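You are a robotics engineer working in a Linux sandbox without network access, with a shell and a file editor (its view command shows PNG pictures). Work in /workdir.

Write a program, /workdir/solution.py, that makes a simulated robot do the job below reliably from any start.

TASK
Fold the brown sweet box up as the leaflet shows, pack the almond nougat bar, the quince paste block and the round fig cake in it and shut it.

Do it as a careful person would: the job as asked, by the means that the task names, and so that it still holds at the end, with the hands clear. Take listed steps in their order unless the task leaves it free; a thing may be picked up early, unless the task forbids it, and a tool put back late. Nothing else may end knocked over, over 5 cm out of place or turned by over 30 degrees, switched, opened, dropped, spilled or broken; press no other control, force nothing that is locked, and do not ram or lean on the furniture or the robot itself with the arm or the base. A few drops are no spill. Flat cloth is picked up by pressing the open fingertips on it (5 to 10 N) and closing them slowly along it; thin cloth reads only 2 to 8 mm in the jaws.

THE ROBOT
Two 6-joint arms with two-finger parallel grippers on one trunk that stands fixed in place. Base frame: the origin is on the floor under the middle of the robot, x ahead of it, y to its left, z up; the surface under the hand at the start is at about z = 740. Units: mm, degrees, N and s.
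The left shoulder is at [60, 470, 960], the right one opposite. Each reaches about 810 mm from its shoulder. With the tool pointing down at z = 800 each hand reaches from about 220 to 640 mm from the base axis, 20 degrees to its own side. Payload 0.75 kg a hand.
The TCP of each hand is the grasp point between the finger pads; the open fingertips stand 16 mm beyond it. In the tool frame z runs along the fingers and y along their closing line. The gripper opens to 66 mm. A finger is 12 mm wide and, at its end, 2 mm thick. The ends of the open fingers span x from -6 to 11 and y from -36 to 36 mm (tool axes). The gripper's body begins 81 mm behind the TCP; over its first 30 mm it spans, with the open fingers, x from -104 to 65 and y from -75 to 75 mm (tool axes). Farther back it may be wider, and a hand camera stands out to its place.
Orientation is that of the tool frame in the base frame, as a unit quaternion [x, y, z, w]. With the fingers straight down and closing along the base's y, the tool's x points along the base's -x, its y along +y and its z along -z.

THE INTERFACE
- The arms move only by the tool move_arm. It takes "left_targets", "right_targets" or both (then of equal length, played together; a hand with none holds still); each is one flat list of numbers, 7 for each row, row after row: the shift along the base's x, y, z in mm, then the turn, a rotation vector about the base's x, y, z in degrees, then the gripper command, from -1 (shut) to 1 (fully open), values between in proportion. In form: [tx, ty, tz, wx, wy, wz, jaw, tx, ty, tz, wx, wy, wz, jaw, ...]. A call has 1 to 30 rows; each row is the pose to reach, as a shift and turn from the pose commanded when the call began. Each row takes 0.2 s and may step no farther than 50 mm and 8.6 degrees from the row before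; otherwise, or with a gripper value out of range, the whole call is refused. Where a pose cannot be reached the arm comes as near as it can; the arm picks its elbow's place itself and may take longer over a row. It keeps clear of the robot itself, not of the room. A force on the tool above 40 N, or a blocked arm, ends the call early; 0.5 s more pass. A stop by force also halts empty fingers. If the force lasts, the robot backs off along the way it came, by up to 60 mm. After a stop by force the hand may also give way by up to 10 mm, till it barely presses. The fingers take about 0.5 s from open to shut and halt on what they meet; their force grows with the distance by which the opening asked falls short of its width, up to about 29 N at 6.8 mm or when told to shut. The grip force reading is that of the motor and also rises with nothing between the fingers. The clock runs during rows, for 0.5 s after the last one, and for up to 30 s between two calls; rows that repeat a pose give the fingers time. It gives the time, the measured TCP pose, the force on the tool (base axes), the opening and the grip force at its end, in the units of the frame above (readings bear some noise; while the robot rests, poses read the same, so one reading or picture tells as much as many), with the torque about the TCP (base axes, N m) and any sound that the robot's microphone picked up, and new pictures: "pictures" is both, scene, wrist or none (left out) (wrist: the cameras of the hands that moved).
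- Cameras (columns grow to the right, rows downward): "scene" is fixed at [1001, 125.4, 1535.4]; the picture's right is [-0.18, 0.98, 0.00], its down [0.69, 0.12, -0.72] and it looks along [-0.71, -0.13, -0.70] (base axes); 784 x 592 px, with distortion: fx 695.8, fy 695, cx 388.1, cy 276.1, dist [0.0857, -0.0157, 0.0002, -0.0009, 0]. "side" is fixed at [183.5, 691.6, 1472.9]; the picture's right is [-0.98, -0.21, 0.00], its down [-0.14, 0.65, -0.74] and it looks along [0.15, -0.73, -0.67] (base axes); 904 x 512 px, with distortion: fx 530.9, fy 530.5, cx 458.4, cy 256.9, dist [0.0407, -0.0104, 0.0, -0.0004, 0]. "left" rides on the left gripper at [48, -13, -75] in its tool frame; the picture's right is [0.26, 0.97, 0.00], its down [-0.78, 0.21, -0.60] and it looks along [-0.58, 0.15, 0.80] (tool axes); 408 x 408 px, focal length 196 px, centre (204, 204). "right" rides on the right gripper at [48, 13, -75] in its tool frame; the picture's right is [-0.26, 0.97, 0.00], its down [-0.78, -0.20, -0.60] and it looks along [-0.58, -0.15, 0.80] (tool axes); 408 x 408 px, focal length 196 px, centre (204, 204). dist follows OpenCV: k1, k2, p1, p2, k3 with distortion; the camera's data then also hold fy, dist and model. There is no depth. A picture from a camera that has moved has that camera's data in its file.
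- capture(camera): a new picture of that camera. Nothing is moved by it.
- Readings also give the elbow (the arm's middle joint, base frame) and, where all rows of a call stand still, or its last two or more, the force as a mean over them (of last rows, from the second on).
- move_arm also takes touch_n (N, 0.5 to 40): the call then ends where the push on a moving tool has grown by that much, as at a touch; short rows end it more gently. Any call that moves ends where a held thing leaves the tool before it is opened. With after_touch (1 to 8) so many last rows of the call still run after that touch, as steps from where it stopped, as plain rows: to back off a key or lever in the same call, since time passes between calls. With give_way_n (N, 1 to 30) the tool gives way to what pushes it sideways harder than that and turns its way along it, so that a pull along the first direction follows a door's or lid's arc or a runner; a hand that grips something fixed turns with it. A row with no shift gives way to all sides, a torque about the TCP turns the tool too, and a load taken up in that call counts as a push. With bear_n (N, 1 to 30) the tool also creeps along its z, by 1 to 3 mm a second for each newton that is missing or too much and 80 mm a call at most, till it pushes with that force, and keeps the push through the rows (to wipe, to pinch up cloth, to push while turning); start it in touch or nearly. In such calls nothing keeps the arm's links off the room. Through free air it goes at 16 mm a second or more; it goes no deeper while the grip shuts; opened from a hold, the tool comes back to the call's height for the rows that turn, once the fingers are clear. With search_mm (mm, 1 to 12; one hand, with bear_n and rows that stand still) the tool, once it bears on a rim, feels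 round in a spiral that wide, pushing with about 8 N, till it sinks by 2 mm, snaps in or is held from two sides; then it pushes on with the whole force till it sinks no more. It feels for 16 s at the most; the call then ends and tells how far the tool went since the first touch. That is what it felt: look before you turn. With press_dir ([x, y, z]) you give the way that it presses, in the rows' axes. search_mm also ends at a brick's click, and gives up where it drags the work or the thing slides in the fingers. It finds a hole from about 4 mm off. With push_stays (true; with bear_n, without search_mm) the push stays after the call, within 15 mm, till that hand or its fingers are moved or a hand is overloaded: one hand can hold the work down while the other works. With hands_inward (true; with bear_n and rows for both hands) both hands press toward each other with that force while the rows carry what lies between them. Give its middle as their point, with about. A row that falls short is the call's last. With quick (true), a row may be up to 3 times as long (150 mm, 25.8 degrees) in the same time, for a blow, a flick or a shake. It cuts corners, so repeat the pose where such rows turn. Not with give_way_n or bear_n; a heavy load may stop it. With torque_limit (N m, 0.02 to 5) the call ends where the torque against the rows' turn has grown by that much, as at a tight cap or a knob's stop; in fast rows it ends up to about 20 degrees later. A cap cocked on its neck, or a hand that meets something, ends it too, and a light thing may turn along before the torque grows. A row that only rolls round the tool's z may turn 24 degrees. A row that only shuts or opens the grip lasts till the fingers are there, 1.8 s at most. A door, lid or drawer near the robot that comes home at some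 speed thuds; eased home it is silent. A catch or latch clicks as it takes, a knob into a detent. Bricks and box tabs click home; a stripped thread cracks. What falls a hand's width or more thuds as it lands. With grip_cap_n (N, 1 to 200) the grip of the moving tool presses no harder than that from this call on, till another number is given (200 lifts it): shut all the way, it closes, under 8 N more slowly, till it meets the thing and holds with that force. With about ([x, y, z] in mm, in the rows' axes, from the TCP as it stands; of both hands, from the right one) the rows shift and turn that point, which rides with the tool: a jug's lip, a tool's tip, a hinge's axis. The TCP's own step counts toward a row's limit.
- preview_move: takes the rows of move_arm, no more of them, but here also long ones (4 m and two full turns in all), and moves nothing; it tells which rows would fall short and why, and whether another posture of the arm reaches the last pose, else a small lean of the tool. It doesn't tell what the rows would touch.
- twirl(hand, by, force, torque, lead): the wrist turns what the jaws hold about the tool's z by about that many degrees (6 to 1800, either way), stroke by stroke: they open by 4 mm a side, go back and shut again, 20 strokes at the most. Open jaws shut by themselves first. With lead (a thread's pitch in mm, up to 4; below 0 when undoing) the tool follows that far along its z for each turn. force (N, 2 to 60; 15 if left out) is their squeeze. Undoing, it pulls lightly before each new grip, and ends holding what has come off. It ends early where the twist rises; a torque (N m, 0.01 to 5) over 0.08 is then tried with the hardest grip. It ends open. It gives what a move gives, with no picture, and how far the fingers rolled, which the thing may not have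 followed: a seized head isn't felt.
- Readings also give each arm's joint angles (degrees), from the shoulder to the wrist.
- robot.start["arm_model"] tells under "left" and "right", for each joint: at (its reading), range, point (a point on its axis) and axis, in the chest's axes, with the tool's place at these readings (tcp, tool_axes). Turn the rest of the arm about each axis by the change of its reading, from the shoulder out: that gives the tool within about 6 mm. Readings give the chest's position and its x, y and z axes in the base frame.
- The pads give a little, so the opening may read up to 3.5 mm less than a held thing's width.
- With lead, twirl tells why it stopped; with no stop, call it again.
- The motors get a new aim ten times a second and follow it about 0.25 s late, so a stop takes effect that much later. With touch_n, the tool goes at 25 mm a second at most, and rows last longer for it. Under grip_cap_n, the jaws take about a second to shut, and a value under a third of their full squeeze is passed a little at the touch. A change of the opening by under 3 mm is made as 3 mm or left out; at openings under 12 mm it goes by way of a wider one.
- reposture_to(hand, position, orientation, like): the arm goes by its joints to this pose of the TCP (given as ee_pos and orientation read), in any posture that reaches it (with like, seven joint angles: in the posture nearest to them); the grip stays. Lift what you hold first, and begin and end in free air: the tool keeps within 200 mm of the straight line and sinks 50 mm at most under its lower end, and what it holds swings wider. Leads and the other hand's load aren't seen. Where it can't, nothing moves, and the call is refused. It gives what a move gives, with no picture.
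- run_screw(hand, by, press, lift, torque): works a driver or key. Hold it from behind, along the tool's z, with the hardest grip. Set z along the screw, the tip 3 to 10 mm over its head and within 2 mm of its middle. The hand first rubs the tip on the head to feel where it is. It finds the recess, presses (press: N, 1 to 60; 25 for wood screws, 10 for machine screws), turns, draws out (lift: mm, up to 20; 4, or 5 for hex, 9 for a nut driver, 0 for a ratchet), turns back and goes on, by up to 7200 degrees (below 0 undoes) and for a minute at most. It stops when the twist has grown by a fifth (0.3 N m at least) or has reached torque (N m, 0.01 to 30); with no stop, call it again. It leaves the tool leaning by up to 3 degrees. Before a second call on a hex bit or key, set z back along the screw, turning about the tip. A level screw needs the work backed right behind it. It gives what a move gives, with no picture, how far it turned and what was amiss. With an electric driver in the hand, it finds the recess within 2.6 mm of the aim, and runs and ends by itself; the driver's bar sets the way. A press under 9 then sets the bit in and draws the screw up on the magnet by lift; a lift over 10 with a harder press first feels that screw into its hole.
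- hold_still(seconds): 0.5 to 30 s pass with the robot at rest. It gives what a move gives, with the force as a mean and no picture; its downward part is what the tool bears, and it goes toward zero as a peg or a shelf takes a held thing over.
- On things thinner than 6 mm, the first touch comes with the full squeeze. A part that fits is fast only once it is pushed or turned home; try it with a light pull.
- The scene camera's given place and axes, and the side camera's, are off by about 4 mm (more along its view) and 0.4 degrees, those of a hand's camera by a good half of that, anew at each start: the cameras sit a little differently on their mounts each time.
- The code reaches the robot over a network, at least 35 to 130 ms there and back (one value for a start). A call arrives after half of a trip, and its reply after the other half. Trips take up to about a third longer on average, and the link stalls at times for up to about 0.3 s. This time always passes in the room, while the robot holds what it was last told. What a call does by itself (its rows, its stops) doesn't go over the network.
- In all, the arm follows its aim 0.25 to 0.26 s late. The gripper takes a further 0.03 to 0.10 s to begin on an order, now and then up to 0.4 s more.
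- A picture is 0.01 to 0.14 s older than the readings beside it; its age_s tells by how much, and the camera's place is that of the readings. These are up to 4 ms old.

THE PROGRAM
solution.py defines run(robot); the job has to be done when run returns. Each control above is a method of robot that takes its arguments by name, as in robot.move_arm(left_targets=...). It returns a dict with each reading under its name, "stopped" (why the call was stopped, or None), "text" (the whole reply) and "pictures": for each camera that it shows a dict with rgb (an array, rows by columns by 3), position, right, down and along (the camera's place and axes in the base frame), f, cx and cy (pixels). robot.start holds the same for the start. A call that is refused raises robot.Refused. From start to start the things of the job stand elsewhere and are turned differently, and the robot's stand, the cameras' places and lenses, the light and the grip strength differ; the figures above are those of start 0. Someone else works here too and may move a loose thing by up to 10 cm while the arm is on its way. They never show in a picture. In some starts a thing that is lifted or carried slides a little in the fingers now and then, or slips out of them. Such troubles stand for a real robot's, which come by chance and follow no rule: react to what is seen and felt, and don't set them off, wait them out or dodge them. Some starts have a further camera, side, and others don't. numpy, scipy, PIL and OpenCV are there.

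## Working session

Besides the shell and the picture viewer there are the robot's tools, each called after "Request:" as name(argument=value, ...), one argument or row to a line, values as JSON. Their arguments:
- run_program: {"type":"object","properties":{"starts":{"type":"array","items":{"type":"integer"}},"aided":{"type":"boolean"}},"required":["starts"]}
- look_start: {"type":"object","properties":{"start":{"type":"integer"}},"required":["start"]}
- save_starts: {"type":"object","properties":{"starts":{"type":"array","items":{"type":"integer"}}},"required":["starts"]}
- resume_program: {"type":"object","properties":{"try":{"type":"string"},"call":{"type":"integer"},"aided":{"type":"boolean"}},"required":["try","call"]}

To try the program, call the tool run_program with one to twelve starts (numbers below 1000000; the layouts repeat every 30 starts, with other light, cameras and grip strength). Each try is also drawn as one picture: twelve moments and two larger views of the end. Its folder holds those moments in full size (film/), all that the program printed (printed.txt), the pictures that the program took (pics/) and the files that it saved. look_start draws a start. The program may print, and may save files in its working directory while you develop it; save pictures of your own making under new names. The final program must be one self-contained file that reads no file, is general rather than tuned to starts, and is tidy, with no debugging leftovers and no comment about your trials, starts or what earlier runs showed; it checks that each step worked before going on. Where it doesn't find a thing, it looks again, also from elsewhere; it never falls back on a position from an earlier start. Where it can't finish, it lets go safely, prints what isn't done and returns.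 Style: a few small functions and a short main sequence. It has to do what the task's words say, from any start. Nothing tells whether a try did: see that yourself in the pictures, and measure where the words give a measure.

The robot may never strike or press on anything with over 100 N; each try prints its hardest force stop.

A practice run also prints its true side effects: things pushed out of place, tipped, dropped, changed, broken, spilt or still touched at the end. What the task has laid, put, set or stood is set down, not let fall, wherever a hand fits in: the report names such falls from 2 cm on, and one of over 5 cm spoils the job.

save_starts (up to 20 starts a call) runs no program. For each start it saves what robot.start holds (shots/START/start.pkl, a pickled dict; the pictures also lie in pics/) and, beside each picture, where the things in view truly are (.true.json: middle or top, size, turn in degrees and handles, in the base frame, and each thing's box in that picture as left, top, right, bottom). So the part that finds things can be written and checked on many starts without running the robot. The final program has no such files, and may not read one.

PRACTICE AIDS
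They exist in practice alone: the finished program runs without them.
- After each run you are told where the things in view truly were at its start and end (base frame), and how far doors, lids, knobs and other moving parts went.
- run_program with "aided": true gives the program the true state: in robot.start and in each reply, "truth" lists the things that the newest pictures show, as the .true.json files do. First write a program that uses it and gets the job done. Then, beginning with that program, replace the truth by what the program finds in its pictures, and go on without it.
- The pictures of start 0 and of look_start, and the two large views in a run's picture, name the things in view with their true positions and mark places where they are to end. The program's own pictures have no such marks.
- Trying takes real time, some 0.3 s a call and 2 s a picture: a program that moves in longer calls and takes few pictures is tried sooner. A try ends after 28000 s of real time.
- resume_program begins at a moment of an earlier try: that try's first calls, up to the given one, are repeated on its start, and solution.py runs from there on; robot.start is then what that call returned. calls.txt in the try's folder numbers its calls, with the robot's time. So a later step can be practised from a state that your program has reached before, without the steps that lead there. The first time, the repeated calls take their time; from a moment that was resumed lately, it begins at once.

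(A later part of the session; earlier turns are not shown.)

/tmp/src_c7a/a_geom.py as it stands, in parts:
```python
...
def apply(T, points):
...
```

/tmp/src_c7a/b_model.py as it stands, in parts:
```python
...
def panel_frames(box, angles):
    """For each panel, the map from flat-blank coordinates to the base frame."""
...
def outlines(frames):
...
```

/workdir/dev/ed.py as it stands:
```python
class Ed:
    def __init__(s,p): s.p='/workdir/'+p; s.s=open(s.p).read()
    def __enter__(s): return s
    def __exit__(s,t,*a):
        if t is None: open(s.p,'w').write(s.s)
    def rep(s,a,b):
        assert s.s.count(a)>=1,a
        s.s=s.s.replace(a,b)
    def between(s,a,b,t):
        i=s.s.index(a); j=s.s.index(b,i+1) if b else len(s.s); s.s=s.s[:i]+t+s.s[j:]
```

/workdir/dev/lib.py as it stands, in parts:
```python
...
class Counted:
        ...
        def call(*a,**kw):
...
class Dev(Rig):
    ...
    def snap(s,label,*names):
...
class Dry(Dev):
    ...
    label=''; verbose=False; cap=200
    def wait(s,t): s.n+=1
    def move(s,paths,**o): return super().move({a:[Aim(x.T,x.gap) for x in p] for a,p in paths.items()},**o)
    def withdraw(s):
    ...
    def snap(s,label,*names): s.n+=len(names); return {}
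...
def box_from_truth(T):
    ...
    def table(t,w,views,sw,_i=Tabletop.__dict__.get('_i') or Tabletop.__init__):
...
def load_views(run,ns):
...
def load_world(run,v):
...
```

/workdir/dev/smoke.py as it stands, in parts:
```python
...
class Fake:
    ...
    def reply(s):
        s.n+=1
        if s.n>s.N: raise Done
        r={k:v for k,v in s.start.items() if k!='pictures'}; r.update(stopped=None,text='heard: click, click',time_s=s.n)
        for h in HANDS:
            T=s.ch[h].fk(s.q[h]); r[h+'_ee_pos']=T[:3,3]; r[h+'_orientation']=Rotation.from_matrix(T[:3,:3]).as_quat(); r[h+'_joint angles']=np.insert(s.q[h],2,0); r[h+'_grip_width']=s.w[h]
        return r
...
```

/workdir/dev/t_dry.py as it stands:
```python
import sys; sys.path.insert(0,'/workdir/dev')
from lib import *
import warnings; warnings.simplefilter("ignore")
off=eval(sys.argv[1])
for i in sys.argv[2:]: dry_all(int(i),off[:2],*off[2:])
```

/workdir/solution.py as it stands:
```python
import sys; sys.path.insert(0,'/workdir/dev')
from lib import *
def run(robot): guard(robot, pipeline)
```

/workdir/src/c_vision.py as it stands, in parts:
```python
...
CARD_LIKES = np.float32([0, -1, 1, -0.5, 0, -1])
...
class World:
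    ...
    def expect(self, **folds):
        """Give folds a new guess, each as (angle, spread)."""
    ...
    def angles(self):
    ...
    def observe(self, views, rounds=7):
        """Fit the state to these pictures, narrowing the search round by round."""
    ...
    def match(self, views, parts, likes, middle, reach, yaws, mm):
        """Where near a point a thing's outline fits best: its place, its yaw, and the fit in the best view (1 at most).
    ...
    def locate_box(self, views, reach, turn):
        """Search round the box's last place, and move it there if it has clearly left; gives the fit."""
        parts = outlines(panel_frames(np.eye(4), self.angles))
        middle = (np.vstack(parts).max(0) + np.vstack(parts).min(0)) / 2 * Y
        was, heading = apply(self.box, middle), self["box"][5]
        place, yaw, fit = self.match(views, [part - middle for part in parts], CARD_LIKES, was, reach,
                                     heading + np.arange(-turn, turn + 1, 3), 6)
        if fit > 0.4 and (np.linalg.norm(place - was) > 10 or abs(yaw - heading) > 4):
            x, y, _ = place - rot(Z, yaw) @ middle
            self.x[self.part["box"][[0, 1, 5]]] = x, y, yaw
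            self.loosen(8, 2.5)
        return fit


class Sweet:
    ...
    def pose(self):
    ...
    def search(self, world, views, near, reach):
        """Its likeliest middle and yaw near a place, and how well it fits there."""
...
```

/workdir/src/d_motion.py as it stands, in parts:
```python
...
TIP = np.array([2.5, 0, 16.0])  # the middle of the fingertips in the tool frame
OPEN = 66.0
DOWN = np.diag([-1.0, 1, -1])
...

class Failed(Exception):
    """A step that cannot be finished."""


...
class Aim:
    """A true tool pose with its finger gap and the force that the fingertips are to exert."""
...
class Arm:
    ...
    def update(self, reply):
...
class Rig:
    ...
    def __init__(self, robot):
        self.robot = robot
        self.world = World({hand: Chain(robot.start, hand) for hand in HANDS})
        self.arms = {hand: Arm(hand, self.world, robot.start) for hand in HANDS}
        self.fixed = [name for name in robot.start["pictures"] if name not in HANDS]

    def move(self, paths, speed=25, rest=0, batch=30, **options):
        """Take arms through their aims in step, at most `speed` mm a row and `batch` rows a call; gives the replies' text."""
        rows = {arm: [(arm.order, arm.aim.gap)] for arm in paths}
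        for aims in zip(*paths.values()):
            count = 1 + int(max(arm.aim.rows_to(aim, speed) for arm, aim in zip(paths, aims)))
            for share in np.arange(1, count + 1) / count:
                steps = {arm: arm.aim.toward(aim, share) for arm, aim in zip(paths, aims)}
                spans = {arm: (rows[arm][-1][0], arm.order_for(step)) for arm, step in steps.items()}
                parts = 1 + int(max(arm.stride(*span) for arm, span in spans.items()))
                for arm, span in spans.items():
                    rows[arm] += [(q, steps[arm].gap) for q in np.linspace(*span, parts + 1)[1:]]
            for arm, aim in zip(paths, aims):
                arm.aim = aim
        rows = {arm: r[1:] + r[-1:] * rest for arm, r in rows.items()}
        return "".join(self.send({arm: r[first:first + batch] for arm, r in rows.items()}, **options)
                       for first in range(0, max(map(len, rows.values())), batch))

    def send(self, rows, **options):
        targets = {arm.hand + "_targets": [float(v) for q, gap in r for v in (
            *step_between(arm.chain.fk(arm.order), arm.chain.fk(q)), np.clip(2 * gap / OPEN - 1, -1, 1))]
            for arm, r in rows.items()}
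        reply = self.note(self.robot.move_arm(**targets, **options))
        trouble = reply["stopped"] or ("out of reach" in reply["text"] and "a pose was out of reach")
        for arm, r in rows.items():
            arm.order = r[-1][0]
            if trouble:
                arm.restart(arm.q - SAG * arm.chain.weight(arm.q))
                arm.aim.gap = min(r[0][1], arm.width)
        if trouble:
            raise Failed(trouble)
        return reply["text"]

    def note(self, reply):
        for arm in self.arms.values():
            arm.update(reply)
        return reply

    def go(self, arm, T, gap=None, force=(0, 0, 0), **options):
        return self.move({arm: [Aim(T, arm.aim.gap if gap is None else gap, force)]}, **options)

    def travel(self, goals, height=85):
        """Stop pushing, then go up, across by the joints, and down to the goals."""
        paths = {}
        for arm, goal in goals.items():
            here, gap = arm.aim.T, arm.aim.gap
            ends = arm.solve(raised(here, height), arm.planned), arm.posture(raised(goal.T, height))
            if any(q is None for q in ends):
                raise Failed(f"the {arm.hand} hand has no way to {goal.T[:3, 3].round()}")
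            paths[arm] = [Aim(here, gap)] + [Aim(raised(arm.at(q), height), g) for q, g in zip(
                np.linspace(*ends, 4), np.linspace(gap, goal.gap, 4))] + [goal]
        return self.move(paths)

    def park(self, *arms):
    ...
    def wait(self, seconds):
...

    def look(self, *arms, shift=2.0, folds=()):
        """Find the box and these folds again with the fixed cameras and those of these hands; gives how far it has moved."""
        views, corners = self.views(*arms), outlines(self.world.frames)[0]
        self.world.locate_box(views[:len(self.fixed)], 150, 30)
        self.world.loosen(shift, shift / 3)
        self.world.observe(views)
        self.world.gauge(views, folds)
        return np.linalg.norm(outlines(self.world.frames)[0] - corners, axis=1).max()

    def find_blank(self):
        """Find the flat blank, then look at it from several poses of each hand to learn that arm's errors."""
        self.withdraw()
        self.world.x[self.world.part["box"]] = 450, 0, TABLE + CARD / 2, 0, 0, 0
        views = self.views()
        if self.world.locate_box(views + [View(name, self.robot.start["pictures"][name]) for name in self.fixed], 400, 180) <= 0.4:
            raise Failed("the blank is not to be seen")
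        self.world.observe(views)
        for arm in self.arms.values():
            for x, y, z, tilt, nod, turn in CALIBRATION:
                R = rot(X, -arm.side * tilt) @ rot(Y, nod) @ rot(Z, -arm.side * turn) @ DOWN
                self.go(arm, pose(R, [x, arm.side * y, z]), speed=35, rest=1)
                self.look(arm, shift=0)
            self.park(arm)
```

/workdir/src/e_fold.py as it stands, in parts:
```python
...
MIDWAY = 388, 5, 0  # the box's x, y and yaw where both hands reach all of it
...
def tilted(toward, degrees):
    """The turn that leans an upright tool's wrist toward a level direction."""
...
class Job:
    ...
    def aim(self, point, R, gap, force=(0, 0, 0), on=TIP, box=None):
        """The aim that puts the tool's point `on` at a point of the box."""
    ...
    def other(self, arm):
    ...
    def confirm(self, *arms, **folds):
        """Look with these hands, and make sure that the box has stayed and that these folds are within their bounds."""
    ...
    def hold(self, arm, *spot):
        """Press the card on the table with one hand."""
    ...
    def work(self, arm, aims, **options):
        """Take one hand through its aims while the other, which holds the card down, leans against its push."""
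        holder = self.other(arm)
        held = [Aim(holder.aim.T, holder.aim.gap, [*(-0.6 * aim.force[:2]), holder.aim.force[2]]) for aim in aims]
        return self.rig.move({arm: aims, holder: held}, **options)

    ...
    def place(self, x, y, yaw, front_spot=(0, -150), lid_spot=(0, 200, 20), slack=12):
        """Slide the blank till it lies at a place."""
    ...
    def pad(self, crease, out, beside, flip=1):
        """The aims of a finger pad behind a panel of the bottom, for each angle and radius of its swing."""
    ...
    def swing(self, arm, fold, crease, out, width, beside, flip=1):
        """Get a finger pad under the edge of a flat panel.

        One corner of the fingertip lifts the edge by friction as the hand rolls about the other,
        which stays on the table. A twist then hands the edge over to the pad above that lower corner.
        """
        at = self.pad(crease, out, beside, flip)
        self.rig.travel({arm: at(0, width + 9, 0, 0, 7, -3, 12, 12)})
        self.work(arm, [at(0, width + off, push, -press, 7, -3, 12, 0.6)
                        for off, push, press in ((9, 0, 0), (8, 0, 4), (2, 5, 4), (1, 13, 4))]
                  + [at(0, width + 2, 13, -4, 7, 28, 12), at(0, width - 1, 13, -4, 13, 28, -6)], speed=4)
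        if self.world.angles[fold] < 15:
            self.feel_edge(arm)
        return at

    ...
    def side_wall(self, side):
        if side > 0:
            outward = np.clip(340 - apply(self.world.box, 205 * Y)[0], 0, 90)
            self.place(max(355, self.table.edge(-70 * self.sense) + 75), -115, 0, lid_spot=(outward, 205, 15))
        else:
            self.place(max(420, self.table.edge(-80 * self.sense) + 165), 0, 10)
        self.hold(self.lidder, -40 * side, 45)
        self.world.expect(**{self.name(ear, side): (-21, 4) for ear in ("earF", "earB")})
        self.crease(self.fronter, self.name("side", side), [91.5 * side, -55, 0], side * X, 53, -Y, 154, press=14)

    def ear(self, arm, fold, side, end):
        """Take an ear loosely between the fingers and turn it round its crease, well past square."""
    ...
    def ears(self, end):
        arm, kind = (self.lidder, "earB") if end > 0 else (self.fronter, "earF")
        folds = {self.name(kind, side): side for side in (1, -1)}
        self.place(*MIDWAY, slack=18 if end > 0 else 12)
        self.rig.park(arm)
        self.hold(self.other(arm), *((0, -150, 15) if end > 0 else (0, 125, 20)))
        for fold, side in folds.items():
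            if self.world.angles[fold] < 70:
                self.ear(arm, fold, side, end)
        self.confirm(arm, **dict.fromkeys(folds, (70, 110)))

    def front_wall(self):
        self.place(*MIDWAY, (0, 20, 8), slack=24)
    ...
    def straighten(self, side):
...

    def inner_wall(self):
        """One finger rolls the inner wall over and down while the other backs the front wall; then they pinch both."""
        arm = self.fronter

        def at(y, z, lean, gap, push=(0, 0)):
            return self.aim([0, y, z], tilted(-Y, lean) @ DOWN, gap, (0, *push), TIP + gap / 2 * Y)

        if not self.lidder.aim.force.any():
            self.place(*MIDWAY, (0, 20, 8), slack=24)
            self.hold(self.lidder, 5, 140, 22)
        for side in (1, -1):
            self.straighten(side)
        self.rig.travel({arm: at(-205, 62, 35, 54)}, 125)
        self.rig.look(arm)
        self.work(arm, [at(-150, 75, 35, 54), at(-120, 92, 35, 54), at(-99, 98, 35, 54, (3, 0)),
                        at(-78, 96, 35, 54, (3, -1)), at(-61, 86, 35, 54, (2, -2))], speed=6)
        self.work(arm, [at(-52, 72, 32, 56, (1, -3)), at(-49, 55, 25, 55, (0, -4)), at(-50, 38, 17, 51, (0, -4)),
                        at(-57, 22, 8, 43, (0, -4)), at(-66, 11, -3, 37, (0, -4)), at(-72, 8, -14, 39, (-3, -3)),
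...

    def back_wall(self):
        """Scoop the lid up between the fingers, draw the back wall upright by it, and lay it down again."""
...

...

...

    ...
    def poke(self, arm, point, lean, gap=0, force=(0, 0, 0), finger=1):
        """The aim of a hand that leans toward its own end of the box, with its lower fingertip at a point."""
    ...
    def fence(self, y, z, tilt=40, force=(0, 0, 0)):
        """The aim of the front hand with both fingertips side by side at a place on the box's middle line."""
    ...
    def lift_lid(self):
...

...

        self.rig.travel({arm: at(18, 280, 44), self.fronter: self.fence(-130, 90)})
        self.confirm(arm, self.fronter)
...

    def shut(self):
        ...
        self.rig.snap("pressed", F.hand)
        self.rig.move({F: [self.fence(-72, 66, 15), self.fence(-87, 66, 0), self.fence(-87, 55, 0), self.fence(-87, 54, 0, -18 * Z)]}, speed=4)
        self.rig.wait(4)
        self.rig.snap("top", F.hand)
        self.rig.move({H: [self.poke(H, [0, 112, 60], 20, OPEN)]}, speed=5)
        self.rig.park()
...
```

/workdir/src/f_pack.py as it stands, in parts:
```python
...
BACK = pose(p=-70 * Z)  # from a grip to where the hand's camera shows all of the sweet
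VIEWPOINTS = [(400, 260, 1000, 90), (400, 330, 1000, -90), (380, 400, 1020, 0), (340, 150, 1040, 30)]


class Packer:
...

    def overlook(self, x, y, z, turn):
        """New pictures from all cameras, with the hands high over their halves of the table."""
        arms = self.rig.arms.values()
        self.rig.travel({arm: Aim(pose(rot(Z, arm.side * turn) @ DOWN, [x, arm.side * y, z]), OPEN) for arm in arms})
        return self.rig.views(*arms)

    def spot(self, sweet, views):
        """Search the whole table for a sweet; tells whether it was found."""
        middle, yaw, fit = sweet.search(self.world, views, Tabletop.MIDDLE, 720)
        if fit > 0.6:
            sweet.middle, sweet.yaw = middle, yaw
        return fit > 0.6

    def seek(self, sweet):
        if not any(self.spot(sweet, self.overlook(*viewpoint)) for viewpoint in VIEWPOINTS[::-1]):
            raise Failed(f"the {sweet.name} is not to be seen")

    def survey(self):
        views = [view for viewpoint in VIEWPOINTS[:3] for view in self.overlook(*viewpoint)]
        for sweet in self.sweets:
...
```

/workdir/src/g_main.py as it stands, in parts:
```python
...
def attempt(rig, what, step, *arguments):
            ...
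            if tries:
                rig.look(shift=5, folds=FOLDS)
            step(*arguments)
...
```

```bash
cd /workdir && cp -r src /tmp/src_c8a && python - <<'E'
import sys; sys.path.insert(0,'dev')
from ed import Ed
with Ed('src/d_motion.py') as e:
    e.rep('''        self.fixed = [name for name in robot.start["pictures"] if name not in HANDS]
''','''        self.fixed = [name for name in robot.start["pictures"] if name not in HANDS]
        self.clicks, self.in_work = 0, []  # the clicks heard so far, and the folds that are being bent
''')
    e.rep('''`batch` rows a call; gives the replies' text."""''','''`batch` rows a call."""''')
    e.rep('''        return "".join(self.send({arm: r[first:first + batch] for arm, r in rows.items()}, **options)
                       for first in range(0, max(map(len, rows.values())), batch))
''','''        for first in range(0, max(map(len, rows.values())), batch):
            self.send({arm: r[first:first + batch] for arm, r in rows.items()}, **options)
''')
    e.rep('''            raise Failed(trouble)
        return reply["text"]
''','''            raise Failed(trouble)
''')
    e.rep('''            arm.update(reply)
        return reply
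''','''            arm.update(reply)
        self.clicks += reply["text"].count("click")
        return reply
''')
    e.rep('''        return self.move({arm: [Aim(T''','''        self.move({arm: [Aim(T''')
    e.rep('''        return self.move(paths)''','''        self.move(paths)''')
with Ed('src/e_fold.py') as e:
    e.rep('press=14','press=18')
    e.rep('        return self.rig.move({arm: aims, holder','        self.rig.move({arm: aims, holder')
    e.rep('''        at = self.pad(crease, out, beside, flip)
''','''        at, self.rig.in_work = self.pad(crease, out, beside, flip), [fold]
''')
    e.rep('''        self.rig.park(arm)
        self.hold(self.other(arm), *((0, -150, 15) if end > 0 else (0, 125, 20)))
        for fold, side in folds.items():
            if self.world.angles[fold] < 70:
                self.ear(arm, fold, side, end)
        self.confirm(arm, **dict.fromkeys(folds, (70, 110)))
''','''        self.rig.park(arm)
        self.hold(self.other(arm), *((0, -150, 15) if end > 0 else (0, 125, 20)))
        self.rig.in_work = list(folds)
        for fold, side in folds.items():
            if self.world.angles[fold] < 55:
                self.ear(arm, fold, side, end)
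        self.confirm(arm, **dict.fromkeys(folds, (55, 110)))
''')
    e.between('    def inner_wall(self):','    def back_wall(self):','''    def roll_in(self):
        """One finger rolls the inner wall over and down while the other backs the front wall; then they pinch both."""
        arm = self.fronter

        def at(y, z, lean, gap, push=(0, 0)):
            return self.aim([0, y, z], tilted(-Y, lean) @ DOWN, gap, (0, *push), TIP + gap / 2 * Y)

        if self.world.angles["inner"] < 20:
            way = [at(-205, 62, 35, 54), at(-150, 75, 35, 54), at(-120, 92, 35, 54), at(-99, 98, 35, 54, (3, 0)),
                   at(-78, 96, 35, 54, (3, -1)), at(-61, 86, 35, 54, (2, -2))]
        else:
            way = [self.poke(arm, [0, y, z], 55, OPEN) for y, z in ((-175, 30), (-126, 30), (-99, 40))]
        self.rig.travel({arm: way[0]}, 125)
        self.rig.look(arm)
        self.work(arm, way[1:], speed=6)
        self.world.expect(front=(50, 8), top=(45, 8), inner=(55, 8))
        self.work(arm, [at(-52, 72, 32, 56, (1, -3)), at(-49, 55, 25, 55, (0, -4)), at(-50, 38, 17, 51, (0, -4)),
                        at(-57, 22, 8, 43, (0, -4)), at(-66, 11, -3, 37, (0, -4)), at(-72, 8, -14, 39, (-3, -3)),
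                        at(-72, 13, -14, 39, (-4, 1))], speed=4)
        self.work(arm, [at(-76, 15, -14, 28), at(-82, 17, -14, 21), at(-88, 19, -13, 12), Aim(at(-88, 19, -8, 14).T, 0),
                        Aim(at(-88, 17, 0, 10).T, 0)], speed=1, rest=1)
        self.work(arm, [Aim(at(-88, 17, 0, 10).T, 0)], rest=4, grip_cap_n=7)
        self.work(arm, [Aim(at(-88, 6, 0, 10).T, 0, -10 * Z)], speed=2, rest=2)
        self.rig.snap("down", arm.hand)
        self.work(arm, [at(-73, 9, 0, 40)], rest=3, grip_cap_n=200)
        self.work(arm, [at(-73, 90, 0, 40)])

    def press_rim(self):
        """Press the top of the double wall down, which drives the tabs home."""
        self.rig.move({self.fronter: [self.fence(-87, 55, 0), self.fence(-87, 54, 0, -18 * Z)]}, speed=4)
        self.rig.wait(4)
        self.rig.snap("top", self.fronter.hand)
        self.rig.move({self.fronter: [self.fence(-87, 54, 0), self.fence(-87, 70, 0)]}, speed=8)

    def inner_wall(self):
        if not self.lidder.aim.force.any():
            self.place(*MIDWAY, (0, 20, 8), slack=24)
            self.hold(self.lidder, 5, 140, 22)
        if self.rig.clicks < 2:
            for side in (1, -1):
                self.straighten(side)
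            self.roll_in()
        self.rig.travel({self.fronter: self.fence(-87, 70, 0)}, 125)
        self.press_rim()
        if self.rig.clicks < 2:
            raise Failed("the tabs did not click")
        self.world.expect(front=(90, 0.5), top=(85, 2), inner=(94, 2), earFL=(90, 0.5), earFR=(90, 0.5), sideL=(88.5, 0.5), sideR=(88.5, 0.5))

''')
    e.rep('''        self.rig.move({F: [self.fence(-72, 66, 15), self.fence(-87, 66, 0), self.fence(-87, 55, 0), self.fence(-87, 54, 0, -18 * Z)]}, speed=4)
        self.rig.wait(4)
        self.rig.snap("top", F.hand)
''','''        self.rig.move({F: [self.fence(-72, 66, 15), self.fence(-87, 66, 0)]}, speed=4)
        self.press_rim()
''')
    e.rep('''        self.rig.travel({arm: at(18, 280, 44), self''','''        self.rig.in_work = ["back", "lid"]
        self.rig.travel({arm: at(18, 280, 44), self''')
with Ed('src/g_main.py') as e:
    e.rep('folds=FOLDS','folds=rig.in_work')
with Ed('src/f_pack.py') as e:
    e.rep('''        if fit > 0.6:
            sweet.middle, sweet.yaw = middle, yaw
        return fit > 0.6
''','''        if fit < 0.63:
            return False
        sweet.middle, sweet.yaw = middle, yaw
        return True
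''')
E
grep -h "SNAP top\|SNAP pressed\|SNAP end" runs/047_start*/log.txt | sed "s/'//g" | cut -c1-230 | head -30; cat dev/t_find.py
```

```text
[507 t=937.3 w=1241] SNAP pressed [365.0, 1.0, 741.0] 1.0 0 {top: 81.2, flap: 87.6, inner: 98.0, front: 89.5, back: 88.6, lid: 92.4, earBR: 89.5, earFR: 89.6, earBL: 89.5, wingR: 93.9, sideR: 89.5}
[510 t=945.6 w=1256] SNAP top [364.0, 1.0, 741.0] 1.0 0 {top: 86.9, inner: 92.8, front: 89.5, back: 88.4, flap: 86.5, lid: 92.8, earBR: 89.5, earFR: 89.6, earBL: 89.5, wingR: 93.9, sideR: 89.5}
[516 t=953.5 w=1268] SNAP end [364.0, 1.0, 741.0] 1.0 0 {top: 87.7, front: 89.5, inner: 92.7, back: 88.4, flap: 85.8, earBL: 89.5, earFR: 89.6, earBR: 89.5, lid: 92.9, sideL: 90.1, wingL: 93.9}
[438 t=803.1 w=1071] SNAP pressed [364.0, -10.0, 741.0] -2.0 0 {top: 79.9, inner: 99.2, flap: 88.4, front: 89.6, back: 89.7, lid: 91.8, earBR: 89.9, earFR: 89.6, earBL: 89.9, wingR: 92.5, wingL: 93.1}
[441 t=811.3 w=1086] SNAP top [364.0, -10.0, 741.0] -2.0 0 {top: 89.6, inner: 90.9, front: 89.5, back: 89.5, flap: 86.2, lid: 92.5, earBR: 89.6, earFR: 89.6, earBL: 89.6, wingR: 92.5, wingL: 93.1}
[447 t=819.0 w=1097] SNAP end [364.0, -10.0, 741.0] -2.0 0 {top: 89.6, front: 89.5, inner: 90.8, back: 89.4, flap: 86.1, earFR: 89.6, earBL: 89.6, earBR: 89.6, lid: 92.6, sideL: 89.4, wingL: 93.1}
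[471 t=909.6 w=1177] SNAP pressed [367.0, 6.0, 741.0] -1.0 0 {top: 80.7, inner: 98.4, flap: 88.0, front: 89.5, back: 89.4, lid: 92.1, earBR: 89.6, earFR: 89.6, earBL: 89.6, wingR: 93.5, wingL: 94.3}
[474 t=918.1 w=1191] SNAP top [367.0, 6.0, 741.0] -1.0 0 {top: 88.4, inner: 92.1, front: 89.5, back: 89.3, flap: 86.3, lid: 92.4, earBR: 89.6, earFR: 89.6, earBL: 89.6, wingR: 93.5, wingL: 94.3}
[480 t=926.3 w=1204] SNAP end [367.0, 6.0, 741.0] -1.0 0 {top: 88.5, back: 89.2, earBL: 89.6, front: 89.5, inner: 92.0, flap: 86.2, earBR: 89.6, earFR: 89.6, lid: 92.5, wingL: 94.3, sideL: 89.4}
[443 t=829.6 w=1130] SNAP pressed [364.0, -5.0, 741.0] -2.0 0 {top: 80.0, inner: 99.2, flap: 87.0, front: 89.6, back: 88.4, lid: 93.0, earBR: 90.3, earFR: 89.6, earBL: 89.5, wingR: 93.5, sideR: 89.5}
[446 t=837.9 w=1146] SNAP top [364.0, -5.0, 741.0] -2.0 0 {top: 88.9, front: 90.3, inner: 91.7, back: 88.4, flap: 85.1, lid: 93.4, earBR: 90.1, earFR: 89.8, earBL: 89.5, wingR: 93.5, sideR: 89.5}
[452 t=845.9 w=1159] SNAP end [364.0, -5.0, 741.0] -2.0 0 {top: 89.1, front: 89.5, back: 87.8, inner: 91.4, earBL: 89.5, flap: 84.4, earFR: 89.6, earBR: 89.5, lid: 94.0, wingL: 93.4, sideL: 89.9}
[422 t=763.1 w=1031] SNAP pressed [375.0, -6.0, 741.0] -1.0 0 {top: 80.3, inner: 98.8, flap: 86.6, front: 89.5, back: 88.4, lid: 93.4, earBR: 90.2, earBL: 90.2, wingR: 91.2, wingL: 93.2, sideR: 89.5}
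[425 t=771.3 w=1045] SNAP top [375.0, -6.0, 741.0] -1.0 0 {top: 89.6, front: 90.5, inner: 90.9, back: 88.1, flap: 84.5, lid: 93.9, earBR: 89.7, earBL: 89.8, wingR: 91.2, wingL: 93.2, sideR: 89.6}
[431 t=779.0 w=1057] SNAP end [375.0, -6.0, 741.0] -1.0 0 {top: 89.6, front: 89.5, back: 87.8, inner: 90.8, earBL: 89.5, flap: 84.3, earBR: 89.5, lid: 94.1, wingL: 93.2, sideL: 89.6}
[577 t=1031.1 w=1365] SNAP pressed [370.0, 7.0, 741.0] 0.0 0 {top: 80.4, inner: 98.7, flap: 88.0, front: 89.5, back: 89.1, lid: 92.1, earBR: 89.7, earFR: 89.6, earBL: 89.6, wingR: 94.8, wingL: 94.7}
[580 t=1039.4 w=1379] SNAP top [370.0, 7.0, 741.0] 0.0 0 {top: 86.8, inner: 93.7, front: 89.6, back: 89.0, flap: 86.2, lid: 92.5, earBR: 89.5, earFR: 89.6, earBL: 89.6, wingR: 94.8, wingL: 94.7}
[586 t=1047.4 w=1392] SNAP end [370.0, 7.0, 741.0] 0.0 0 {top: 87.3, back: 88.9, earBL: 89.6, front: 89.5, inner: 93.2, flap: 86.1, earBR: 89.5, earFR: 89.6, lid: 92.6, wingL: 94.7, sideL: 89.9}
[452 t=842.7 w=1159] SNAP pressed [373.0, 0.0, 741.0] 0.0 0 {top: 80.5, inner: 98.6, flap: 86.6, front: 89.5, back: 88.0, lid: 93.3, earBR: 89.9, earFR: 89.6, earBL: 89.5, wingR: 92.7, sideR: 89.5}
[455 t=851.1 w=1174] SNAP top [373.0, 0.0, 741.0] 0.0 0 {top: 89.4, front: 89.5, inner: 91.1, back: 87.8, flap: 84.7, lid: 93.8, earBR: 89.6, earFR: 89.6, earBL: 89.5, wingR: 92.7, sideR: 89.5}
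[461 t=859.0 w=1187] SNAP end [373.0, 0.0, 741.0] 0.0 0 {top: 89.5, back: 87.7, front: 89.5, earBL: 89.5, inner: 90.9, flap: 84.6, earBR: 89.5, earFR: 89.6, lid: 93.8, wingL: 93.6, sideL: 89.8}
[432 t=820.5 w=1082] SNAP pressed [358.0, 0.0, 741.0] 1.0 0 {top: 80.1, inner: 99.0, front: 89.6, flap: 87.1, back: 88.9, lid: 92.9, earBR: 89.5, earBL: 89.8, wingR: 94.2, sideR: 89.7, wingL: 93.7}
[435 t=828.9 w=1094] SNAP top [358.0, -1.0, 741.0] 1.0 0 {top: 90.8, front: 89.5, inner: 89.6, back: 88.5, flap: 85.2, lid: 93.3, earBR: 89.5, earBL: 89.5, wingR: 94.2, sideR: 89.7, wingL: 93.7}
[441 t=836.2 w=1107] SNAP end [358.0, -1.0, 741.0] 1.0 0 {top: 90.8, front: 89.5, back: 88.4, inner: 89.6, earBL: 89.5, flap: 85.2, earBR: 89.5, lid: 93.3, sideL: 89.5, wingL: 93.7, wingR: 94.2}
[450 t=872.6 w=1191] SNAP pressed [356.0, 3.0, 741.0] 0.0 0 {top: 80.2, inner: 99.0, front: 89.6, flap: 87.5, back: 89.5, lid: 92.6, earBR: 89.6, earFR: 89.6, earBL: 89.7, wingR: 92.7, sideR: 89.5}
[453 t=881.0 w=1203] SNAP top [356.0, 3.0, 741.0] 0.0 0 {top: 88.4, inner: 92.1, front: 90.4, back: 89.3, flap: 86.0, lid: 92.7, earBR: 89.6, earFR: 90.0, earBL: 89.6, wingR: 92.7, sideR: 89.5}
[459 t=888.9 w=1215] SNAP end [356.0, 3.0, 741.0] 0.0 0 {top: 88.5, back: 89.2, earBL: 89.6, front: 89.5, earBR: 89.6, inner: 92.0, flap: 85.9, earFR: 89.6, lid: 92.7, wingL: 93.6, sideL: 89.5}
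import sys; sys.path.insert(0,'/workdir/dev')
from lib import *
def prism(outline,h): return [np.array([(x,y,z) for x,y in outline for z in(-h/2,h/2)],float)]
S={'almond nougat bar':(prism(both_sides([(57.5,-21),(57.5,21)]),20),[0,-1,-1,1,-1,-1],180),'quince paste block':(prism(both_sides([(37.5,-24),(37.5,24)]),22),[0,-1,-1,0,1,-1],180),'round fig cake':(prism([(27*np.cos(a),27*np.sin(a)) for a in np.arange(16)*np.pi/8],22),[0,-1,-1,.3,-1,1.5],1)}
cams=sys.argv[1].split(','); t0=time.time(); R={k:[] for k in list(S)+['blank']}
for i in range(130):
    s=pickle.load(open(f'shots/{i}/start.pkl','rb')); T=start_truth(i); b=true_box(i)
    w=World({h:Chain(s,h) for h in HANDS}); V=[View(n,s['pictures'][n]) for n in cams]
    parts=[np.c_[p[3],np.zeros(len(p[3]))]-[0,82,0] for p in PANELS.values()]
    c,yaw,f=w.match(V,parts,[0,-1,1,-.5,0,-1],np.array([450,0,743.]),350,range(0,360,5),8)
    o=c-rot(Z,yaw)@[0,82,0]; e=np.linalg.norm((o-b[:3])[:2]); ey=(yaw-b[5]+180)%360-180
    w.reset(w.part['box'],[*o[:2],741.5,0,0,yaw],[8,8,.3,.05,.05,2.5]); w.observe(V); d=(w['box']-b+180)%360-180
    R['blank'].append((i,f,e,ey,np.hypot(*d[:2]),d[5]))
    for k,(parts,likes,sym) in S.items():
        c,yaw,f0=w.match(V,parts,likes,np.array([450,0,751.]),720,range(0,sym,15),5)
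        c,yaw,f=w.match(V,parts,likes,c,20,range(0,sym,5),2)
        R[k].append((i,f,np.linalg.norm((c-T[k]['centre'])[:2]),(yaw-T[k]['yaw']+90)%180-90 if sym>1 else 0,f0))
for k,r in R.items():
    r=np.array(r); bad=(r[:,2]>22)|(np.abs(r[:,3])>15)
    print(k,'fit pct',np.percentile(r[~bad,1]*100,[0,5,20,50]),'err',np.percentile(np.abs(r[~bad,2:]),[50,100],axis=0).T.tolist() and np.percentile(np.abs(r[~bad,2:]),[50,100],axis=0).T.ravel(),'bad',[(int(x[0]),round(float(x[1]),2),round(x[2]),round(x[3])) for x in r[bad]])
print(time.time()-t0)
```

```bash
cd /workdir && sed -n 262,283p dev/lib.py | cut -c1-250; python - <<'E'
import pickle
print([i for i in range(130) if 'side' not in pickle.load(open(f'/workdir/shots/{i}/start.pkl','rb'))['pictures']])
import numpy as np
for i in list(range(0,130,9))+[85,101,107,127]:
    P=pickle.load(open(f'/workdir/shots/{i}/start.pkl','rb'))['pictures']; print(i,np.round(P['scene']['position']),np.round(P['side']['position']))
E
```

```text
                    q0=holder.q.copy(); q0[3:]=0,50,q6; q=holder.solve(a.T,q0)
                    if q is not None: break
                if q is None or holder.chain.margin(q)<9 or abs(q[4])<18: continue
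                out.append((round(c),round(pc),x,y,t,az,fl,round(holder.chain.margin(q))))
    for o in sorted(out,reverse=True)[:top]: print('hands,panel,x,y,tilt,az,flip,margin',o)
def load_views(run,ns):
    out=[]
    for n in ns:
        f=glob.glob(f'/workdir/runs/{run}/v{n:04d}_*.pkl')
        if f:
            name,pic,q,truth,state=pickle.load(open(f[0],'rb')); v=View(name,pic,q); v.truth,v.state,v.n=truth,state,n; out.append(v)
    return out
def load_world(run,v):
    st=int(run.split('start')[1]); start=pickle.load(open(f'/workdir/shots/{st if st<130 else st%30}/start.pkl','rb'))
    w=pickle.load(open(f'/workdir/runs/{run}/s0.pkl','rb'))['world']; w.x,w.cov=v.state[0].copy(),v.state[1].copy(); return w
PAL=np.uint8([(0,0,0),(0,160,0),(40,90,140),(255,255,255),(0,120,255),(200,0,160)])
def around(run,ns,p,half=45,sc=3):
    ims=[];cl=[];lab=[]
    for v in load_views(run,ns):
        w=load_world(run,v); u=project(v.picture,w.camera(v),np.array(p,float)); M=np.array([[sc,0,sc*(half-u[0])],[0,sc,sc*(half-u[1])]])
        ims.append(cv2.warpAffine(v.picture['rgb'][:,:,::-1],M,(2*half*sc,)*2,flags=cv2.INTER_CUBIC)); cl.append(cv2.warpAffine(PAL[v.colours],M,(2*half*sc,)*2,flags=cv2.INTER_NEAREST)); lab.append(f'{v.n} {v.name}')
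    mont(ims+cl,'/workdir/m1.png',len(ims),1,lab*2)
[]
0 [1001.  125. 1535.] [ 184.  692. 1473.]
9 [ 775. -630. 1574.] [ 178.  689. 1496.]
18 [ 316.  636. 1605.] [ 196. 1395. 1856.]
27 [ 836.  342. 1640.] [-298.  832. 1612.]
36 [1164.   95. 1466.] [ -86. -502. 1645.]
45 [1064.  335. 1621.] [ -482. -1055.  2124.]
54 [ 240. -908. 1387.] [1105. -521. 1387.]
63 [-434. -623. 1814.] [ -40. 1260. 2019.]
72 [-442.  820. 2185.] [ 989.  206. 1635.]
81 [ 597.  694. 1585.] [-160.  991. 2178.]
90 [1017.  244. 1476.] [ -98. 1102. 2069.]
99 [ -61. 1002. 2194.] [-403. -799. 2262.]
108 [ 312.  812. 1392.] [ 230. 1450. 1777.]
117 [ 220. -778. 1451.] [ -590. -1468.  2250.]
126 [-311. -787. 2317.] [ 964.  353. 1613.]
85 [-152.  716. 1935.] [1080.  251. 1512.]
101 [-229.  557. 1970.] [1124.  -97. 1532.]
107 [-361.  539. 2284.] [ -11.  277. 1675.]
127 [  17. 1834. 2027.] [1349. -778. 1585.]
```

```bash
cd /workdir && cat > dev/t_loc.py <<'E'
import sys; sys.path.insert(0,'/workdir/dev')
from lib import *
import re
rng=np.random.default_rng(0); R=[]
for d in sorted(glob.glob('/workdir/runs/'+sys.argv[1])):
    run=os.path.basename(d); fs=sorted(glob.glob(d+'/v*_scene.pkl')); alln=sorted(int(re.search(r'v(\d+)_',f)[1]) for f in glob.glob(d+'/v*.pkl'))
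    for f in fs[4::int(sys.argv[2])]:
        n=int(re.search(r'v(\d+)_',f)[1]); V=load_views(run,[n,n+1])
        if len(V)<2 or V[1].name!='side': continue
        nxt=[k for k in alln if k>n+3]
        if not nxt: continue
        T={**V[0].truth,**V[1].truth}; b=box_from_truth(T)
        if b is None: continue
        w=load_world(run,V[0]); row=[]
        parts=outlines(panel_frames(np.eye(4),w.angles)); middle=(np.vstack(parts).max(0)+np.vstack(parts).min(0))/2*Y; P=[p-middle for p in parts]
        for views in (V,V[:1]):
            w.x[w.part['box'][[0,1,5]]]=b; was=apply(w.box,middle)
            place,yaw,fit=w.match(views,P,CARD_LIKES,was,150,b[2]+np.arange(-30,31,3),6)
            olds=[w.match(views,P,CARD_LIKES,was+rot(Z,rng.uniform(0,360))@X*s,0,[b[2]],6)[2] for s in (0,15,30)]
            row+=[np.linalg.norm(place-was),abs(yaw-b[2]),100*fit]+[100*(fit-o) for o in olds]
        R.append(row)
        if row[0]>10 or row[6]>10: print(run,n,np.array(row))
R=np.array(R); print(len(R)); print(np.percentile(R,[0,5,50,95,100],axis=0))
E
time python dev/t_loc.py '047_start*' 4 2>&1 | tail -40
```

```text
047_start1 118 [ 0.   0.  59.6  0.  14.9 12.6 30.6  9.  58.6 -1.   9.  28.5]
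047_start10 288 [ 6.   0.  56.3  1.8 13.6 28.1 12.   0.  49.1  2.4  7.8 29.5]
047_start10 346 [12.   0.  54.   2.3 17.7 32.  12.   0.  54.   2.3 16.7 41.3]
047_start10 376 [12.   0.  55.6  2.5 18.7 21.7 19.   3.  48.9  4.5 -0.8 42.1]
047_start11 233 [12.   0.  50.1  1.  10.7 21.1  8.5  0.  41.7 -0.1  9.4 30.2]
047_start12 288 [ 6.   0.  67.7 -1.  21.7 18.3 12.   0.  62.7  4.  20.6 25.7]
047_start13 129 [13.4  0.  67.8  7.8  4.6 24.1  8.5  0.  66.7  6.7  1.1 19.6]
047_start13 158 [13.4  0.  66.7  6.9  7.1 17.8  8.5  0.  67.8  8.  22.6 34.6]
047_start13 220 [13.4  0.  79.  10.4 21.7 29.3 13.4  0.  53.3  8.  22.4 12.1]
047_start13 274 [13.4  0.  61.9  5.5  0.7 29.7  8.5  0.  45.7  7.3 21.8 22.6]
047_start13 300 [13.4  0.  71.5  8.5 28.6 15.3 13.4  0.  46.4  7.4 20.5 18.3]
047_start13 332 [12.   0.  66.2 14.7 26.5 19.   8.5  0.  51.4  6.  17.4 18.2]
047_start13 362 [13.4  0.  86.8 18.1 31.6 42.1 13.4  0.  55.5 14.5 20.6 37.7]
047_start13 400 [12.   0.  77.2 18.1 36.6 23.8  6.   0.  58.6  6.7 13.7 25.4]
047_start19 75 [ 6.   0.  61.4  2.8  6.5 14.3 12.   0.  60.5  1.9 11.8 18.5]
047_start6 359 [ 6.   0.  84.3  4.3 29.9 39.8 13.4  0.  83.9 12.5  6.1 33. ]
047_start6 430 [ 8.5  0.  73.9  4.9 17.2 27.2 17.   0.  50.3  9.3 14.   5.2]
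047_start8 289 [ 6.   0.  56.3  2.1  6.4 14.9 13.4  0.  55.6  5.2  3.6 19.3]
159
[[ 0.   0.  50.1 -2.9  0.7  7.   0.   0.  41.7 -1.2 -0.8  5.2]
 [ 0.   0.  59.2 -0.7  5.1 14.7  0.   0.  50.2 -0.3  3.7 13.9]
 [ 6.   0.  75.2  0.9 15.5 29.8  6.   0.  71.   0.9 13.6 27.6]
 [12.   0.  90.9  7.  26.9 44.8 12.1  3.  84.   8.  30.2 44.9]
 [13.4  3.  95.4 18.1 38.2 51.2 30.6  9.  95.4 14.5 45.2 60.8]]
real	0m24.220s
user	0m23.820s
sys	0m0.472s
```

```bash
cd /workdir && python - <<'E'
import sys; sys.path.insert(0,'dev')
from ed import Ed
with Ed('src/c_vision.py') as e:
    e.between('        was, heading = apply(self.box, middle), self["box"][5]','            x, y, _ = place','''        was, heading, parts = apply(self.box, middle), self["box"][5], [part - middle for part in parts]
        place, yaw, fit = self.match(views, parts, CARD_LIKES, was, reach, heading + np.arange(-turn, turn + 1, 3), 6)
        unmoved = self.match(views, parts, CARD_LIKES, was, 0, [heading], 6)[2]
        if fit > max(0.4, unmoved + 0.05) and (np.linalg.norm(place - was) > 10 or abs(yaw - heading) > 4):
''')
with Ed('src/f_pack.py') as e:
    e.rep('VIEWPOINTS = [(400, 260, 1000, 90), (400, 330, 1000, -90), (380, 400, 1020, 0), (340, 150, 1040, 30)]\n','')
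    e.between('    def overlook(','    def spot(','')
    e.rep('self.overlook(','self.rig.overlook(')
    e.rep('for viewpoint in VIEWPOINTS[::-1]','for viewpoint in VIEWPOINTS')
    e.rep('for viewpoint in VIEWPOINTS[:3]','for viewpoint in VIEWPOINTS[:0:-1]')
with Ed('src/d_motion.py') as e:
    e.rep('''

class Failed(''','''VIEWPOINTS = [(340, 150, 1040, 30), (380, 400, 1020, 0), (400, 330, 1000, -90), (400, 260, 1000, 90)]


class Failed(''')
    e.rep('''    def look(self, *arms''','''    def overlook(self, x, y, z, turn):
        """New pictures from all cameras, with the hands high over their halves of the table."""
        arms = self.arms.values()
        self.travel({arm: Aim(pose(rot(Z, arm.side * turn) @ DOWN, [x, arm.side * y, z]), OPEN) for arm in arms})
        return self.views(*arms)

    def look(self, *arms''')
    e.between('''        views = self.views()
''','''        for arm in self.arms.values():
            for x, y, z, tilt''','''        fixed = self.views()
        if not any(self.world.locate_box(fixed + self.overlook(*viewpoint), 400, 180) > 0.5 for viewpoint in VIEWPOINTS):
            raise Failed("the blank is not to be seen")
        self.park()
        self.world.observe(self.views())
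''')
E
grep -n "CALIBRATION = " -A3 src/d_motion.py; python dev/smoke.py 90 2 && python dev/t_dry.py 0,0 0 9 2>&1 | cut -c1-200 | tail -30
```

```text
9:CALIBRATION = [(340, 150, 900, 25, 10, 20), (380, 110, 840, 15, -15, 100), (300, 130, 830, 35, 15, 60), (340, 90, 850, 30, -10, 0)]
10-VIEWPOINTS = [(340, 150, 1040, 30), (380, 400, 1020, 0), (400, 330, 1000, -90), (400, 260, 1000, 90)]
11-
12-
smoke ok 91

== 0 edge 134.0 154.0;  fig [471. 348.]->[520. 380.];  paste [ 409. -382.]->[ 410. -420.];  nougat [ 261. -377.]->[ 280. -440.] lean 15 t0.1;While rolling in the inner wall: the tabs did not click.
FAILED rolling in the inner wall dry [array([ 37.,  35., 105.,  35.,  32.,  98.]), array([ 49.,  38.,  78.,   0.,  64., 139.])]

== 9 edge 202.0 206.0;  fig [516. 361.]->[520. 410.];  nougat [ 319. -450.]->[ 320. -500.];While rolling in the inner wall: the tabs did not click.
FAILED rolling in the inner wall dry [array([ 49.,  38.,  78.,   0.,  64., 139.]), array([ 37.,  35., 105.,  35.,  32.,  98.])]
```

```bash
cd /workdir && python - <<'E'
import sys; sys.path.insert(0,'dev')
from ed import Ed
with Ed('dev/lib.py') as e:
    e.rep("    def wait(s,t): s.n+=1\n","    def wait(s,t): s.n+=1; s.clicks+=2*('inner' in s.label)\n")
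with Ed('dev/smoke.py') as e:
    e.rep("text='heard: click, click'","text='heard: click, click' if s.cap==7 else ''")
E
python dev/t_dry.py 0,0 0 9 2>&1 | grep -v "B:lid" | cut -c1-250 | tail -30
```

```text
== 0 edge 134.0 154.0;  fig [471. 348.]->[520. 380.];  paste [ 409. -382.]->[ 410. -420.];  nougat [ 261. -377.]->[ 280. -440.] lean 15 t0.1;dry 327 folding the near wing r [88. 64. 33.] q [ 39.  39.  92.  36.  30. 112.] {'rB:top': 5, 'rB:inner': 5}
dry ok 471

== 9 edge 202.0 206.0;  fig [516. 361.]->[520. 410.];  nougat [ 319. -450.]->[ 320. -500.];dry 314 folding the near wing l [-88.  64.  33.] q [ 39.  39.  92.  36.  30. 112.] {'lB:top': 5, 'lB:inner': 5}
dry ok 457
```

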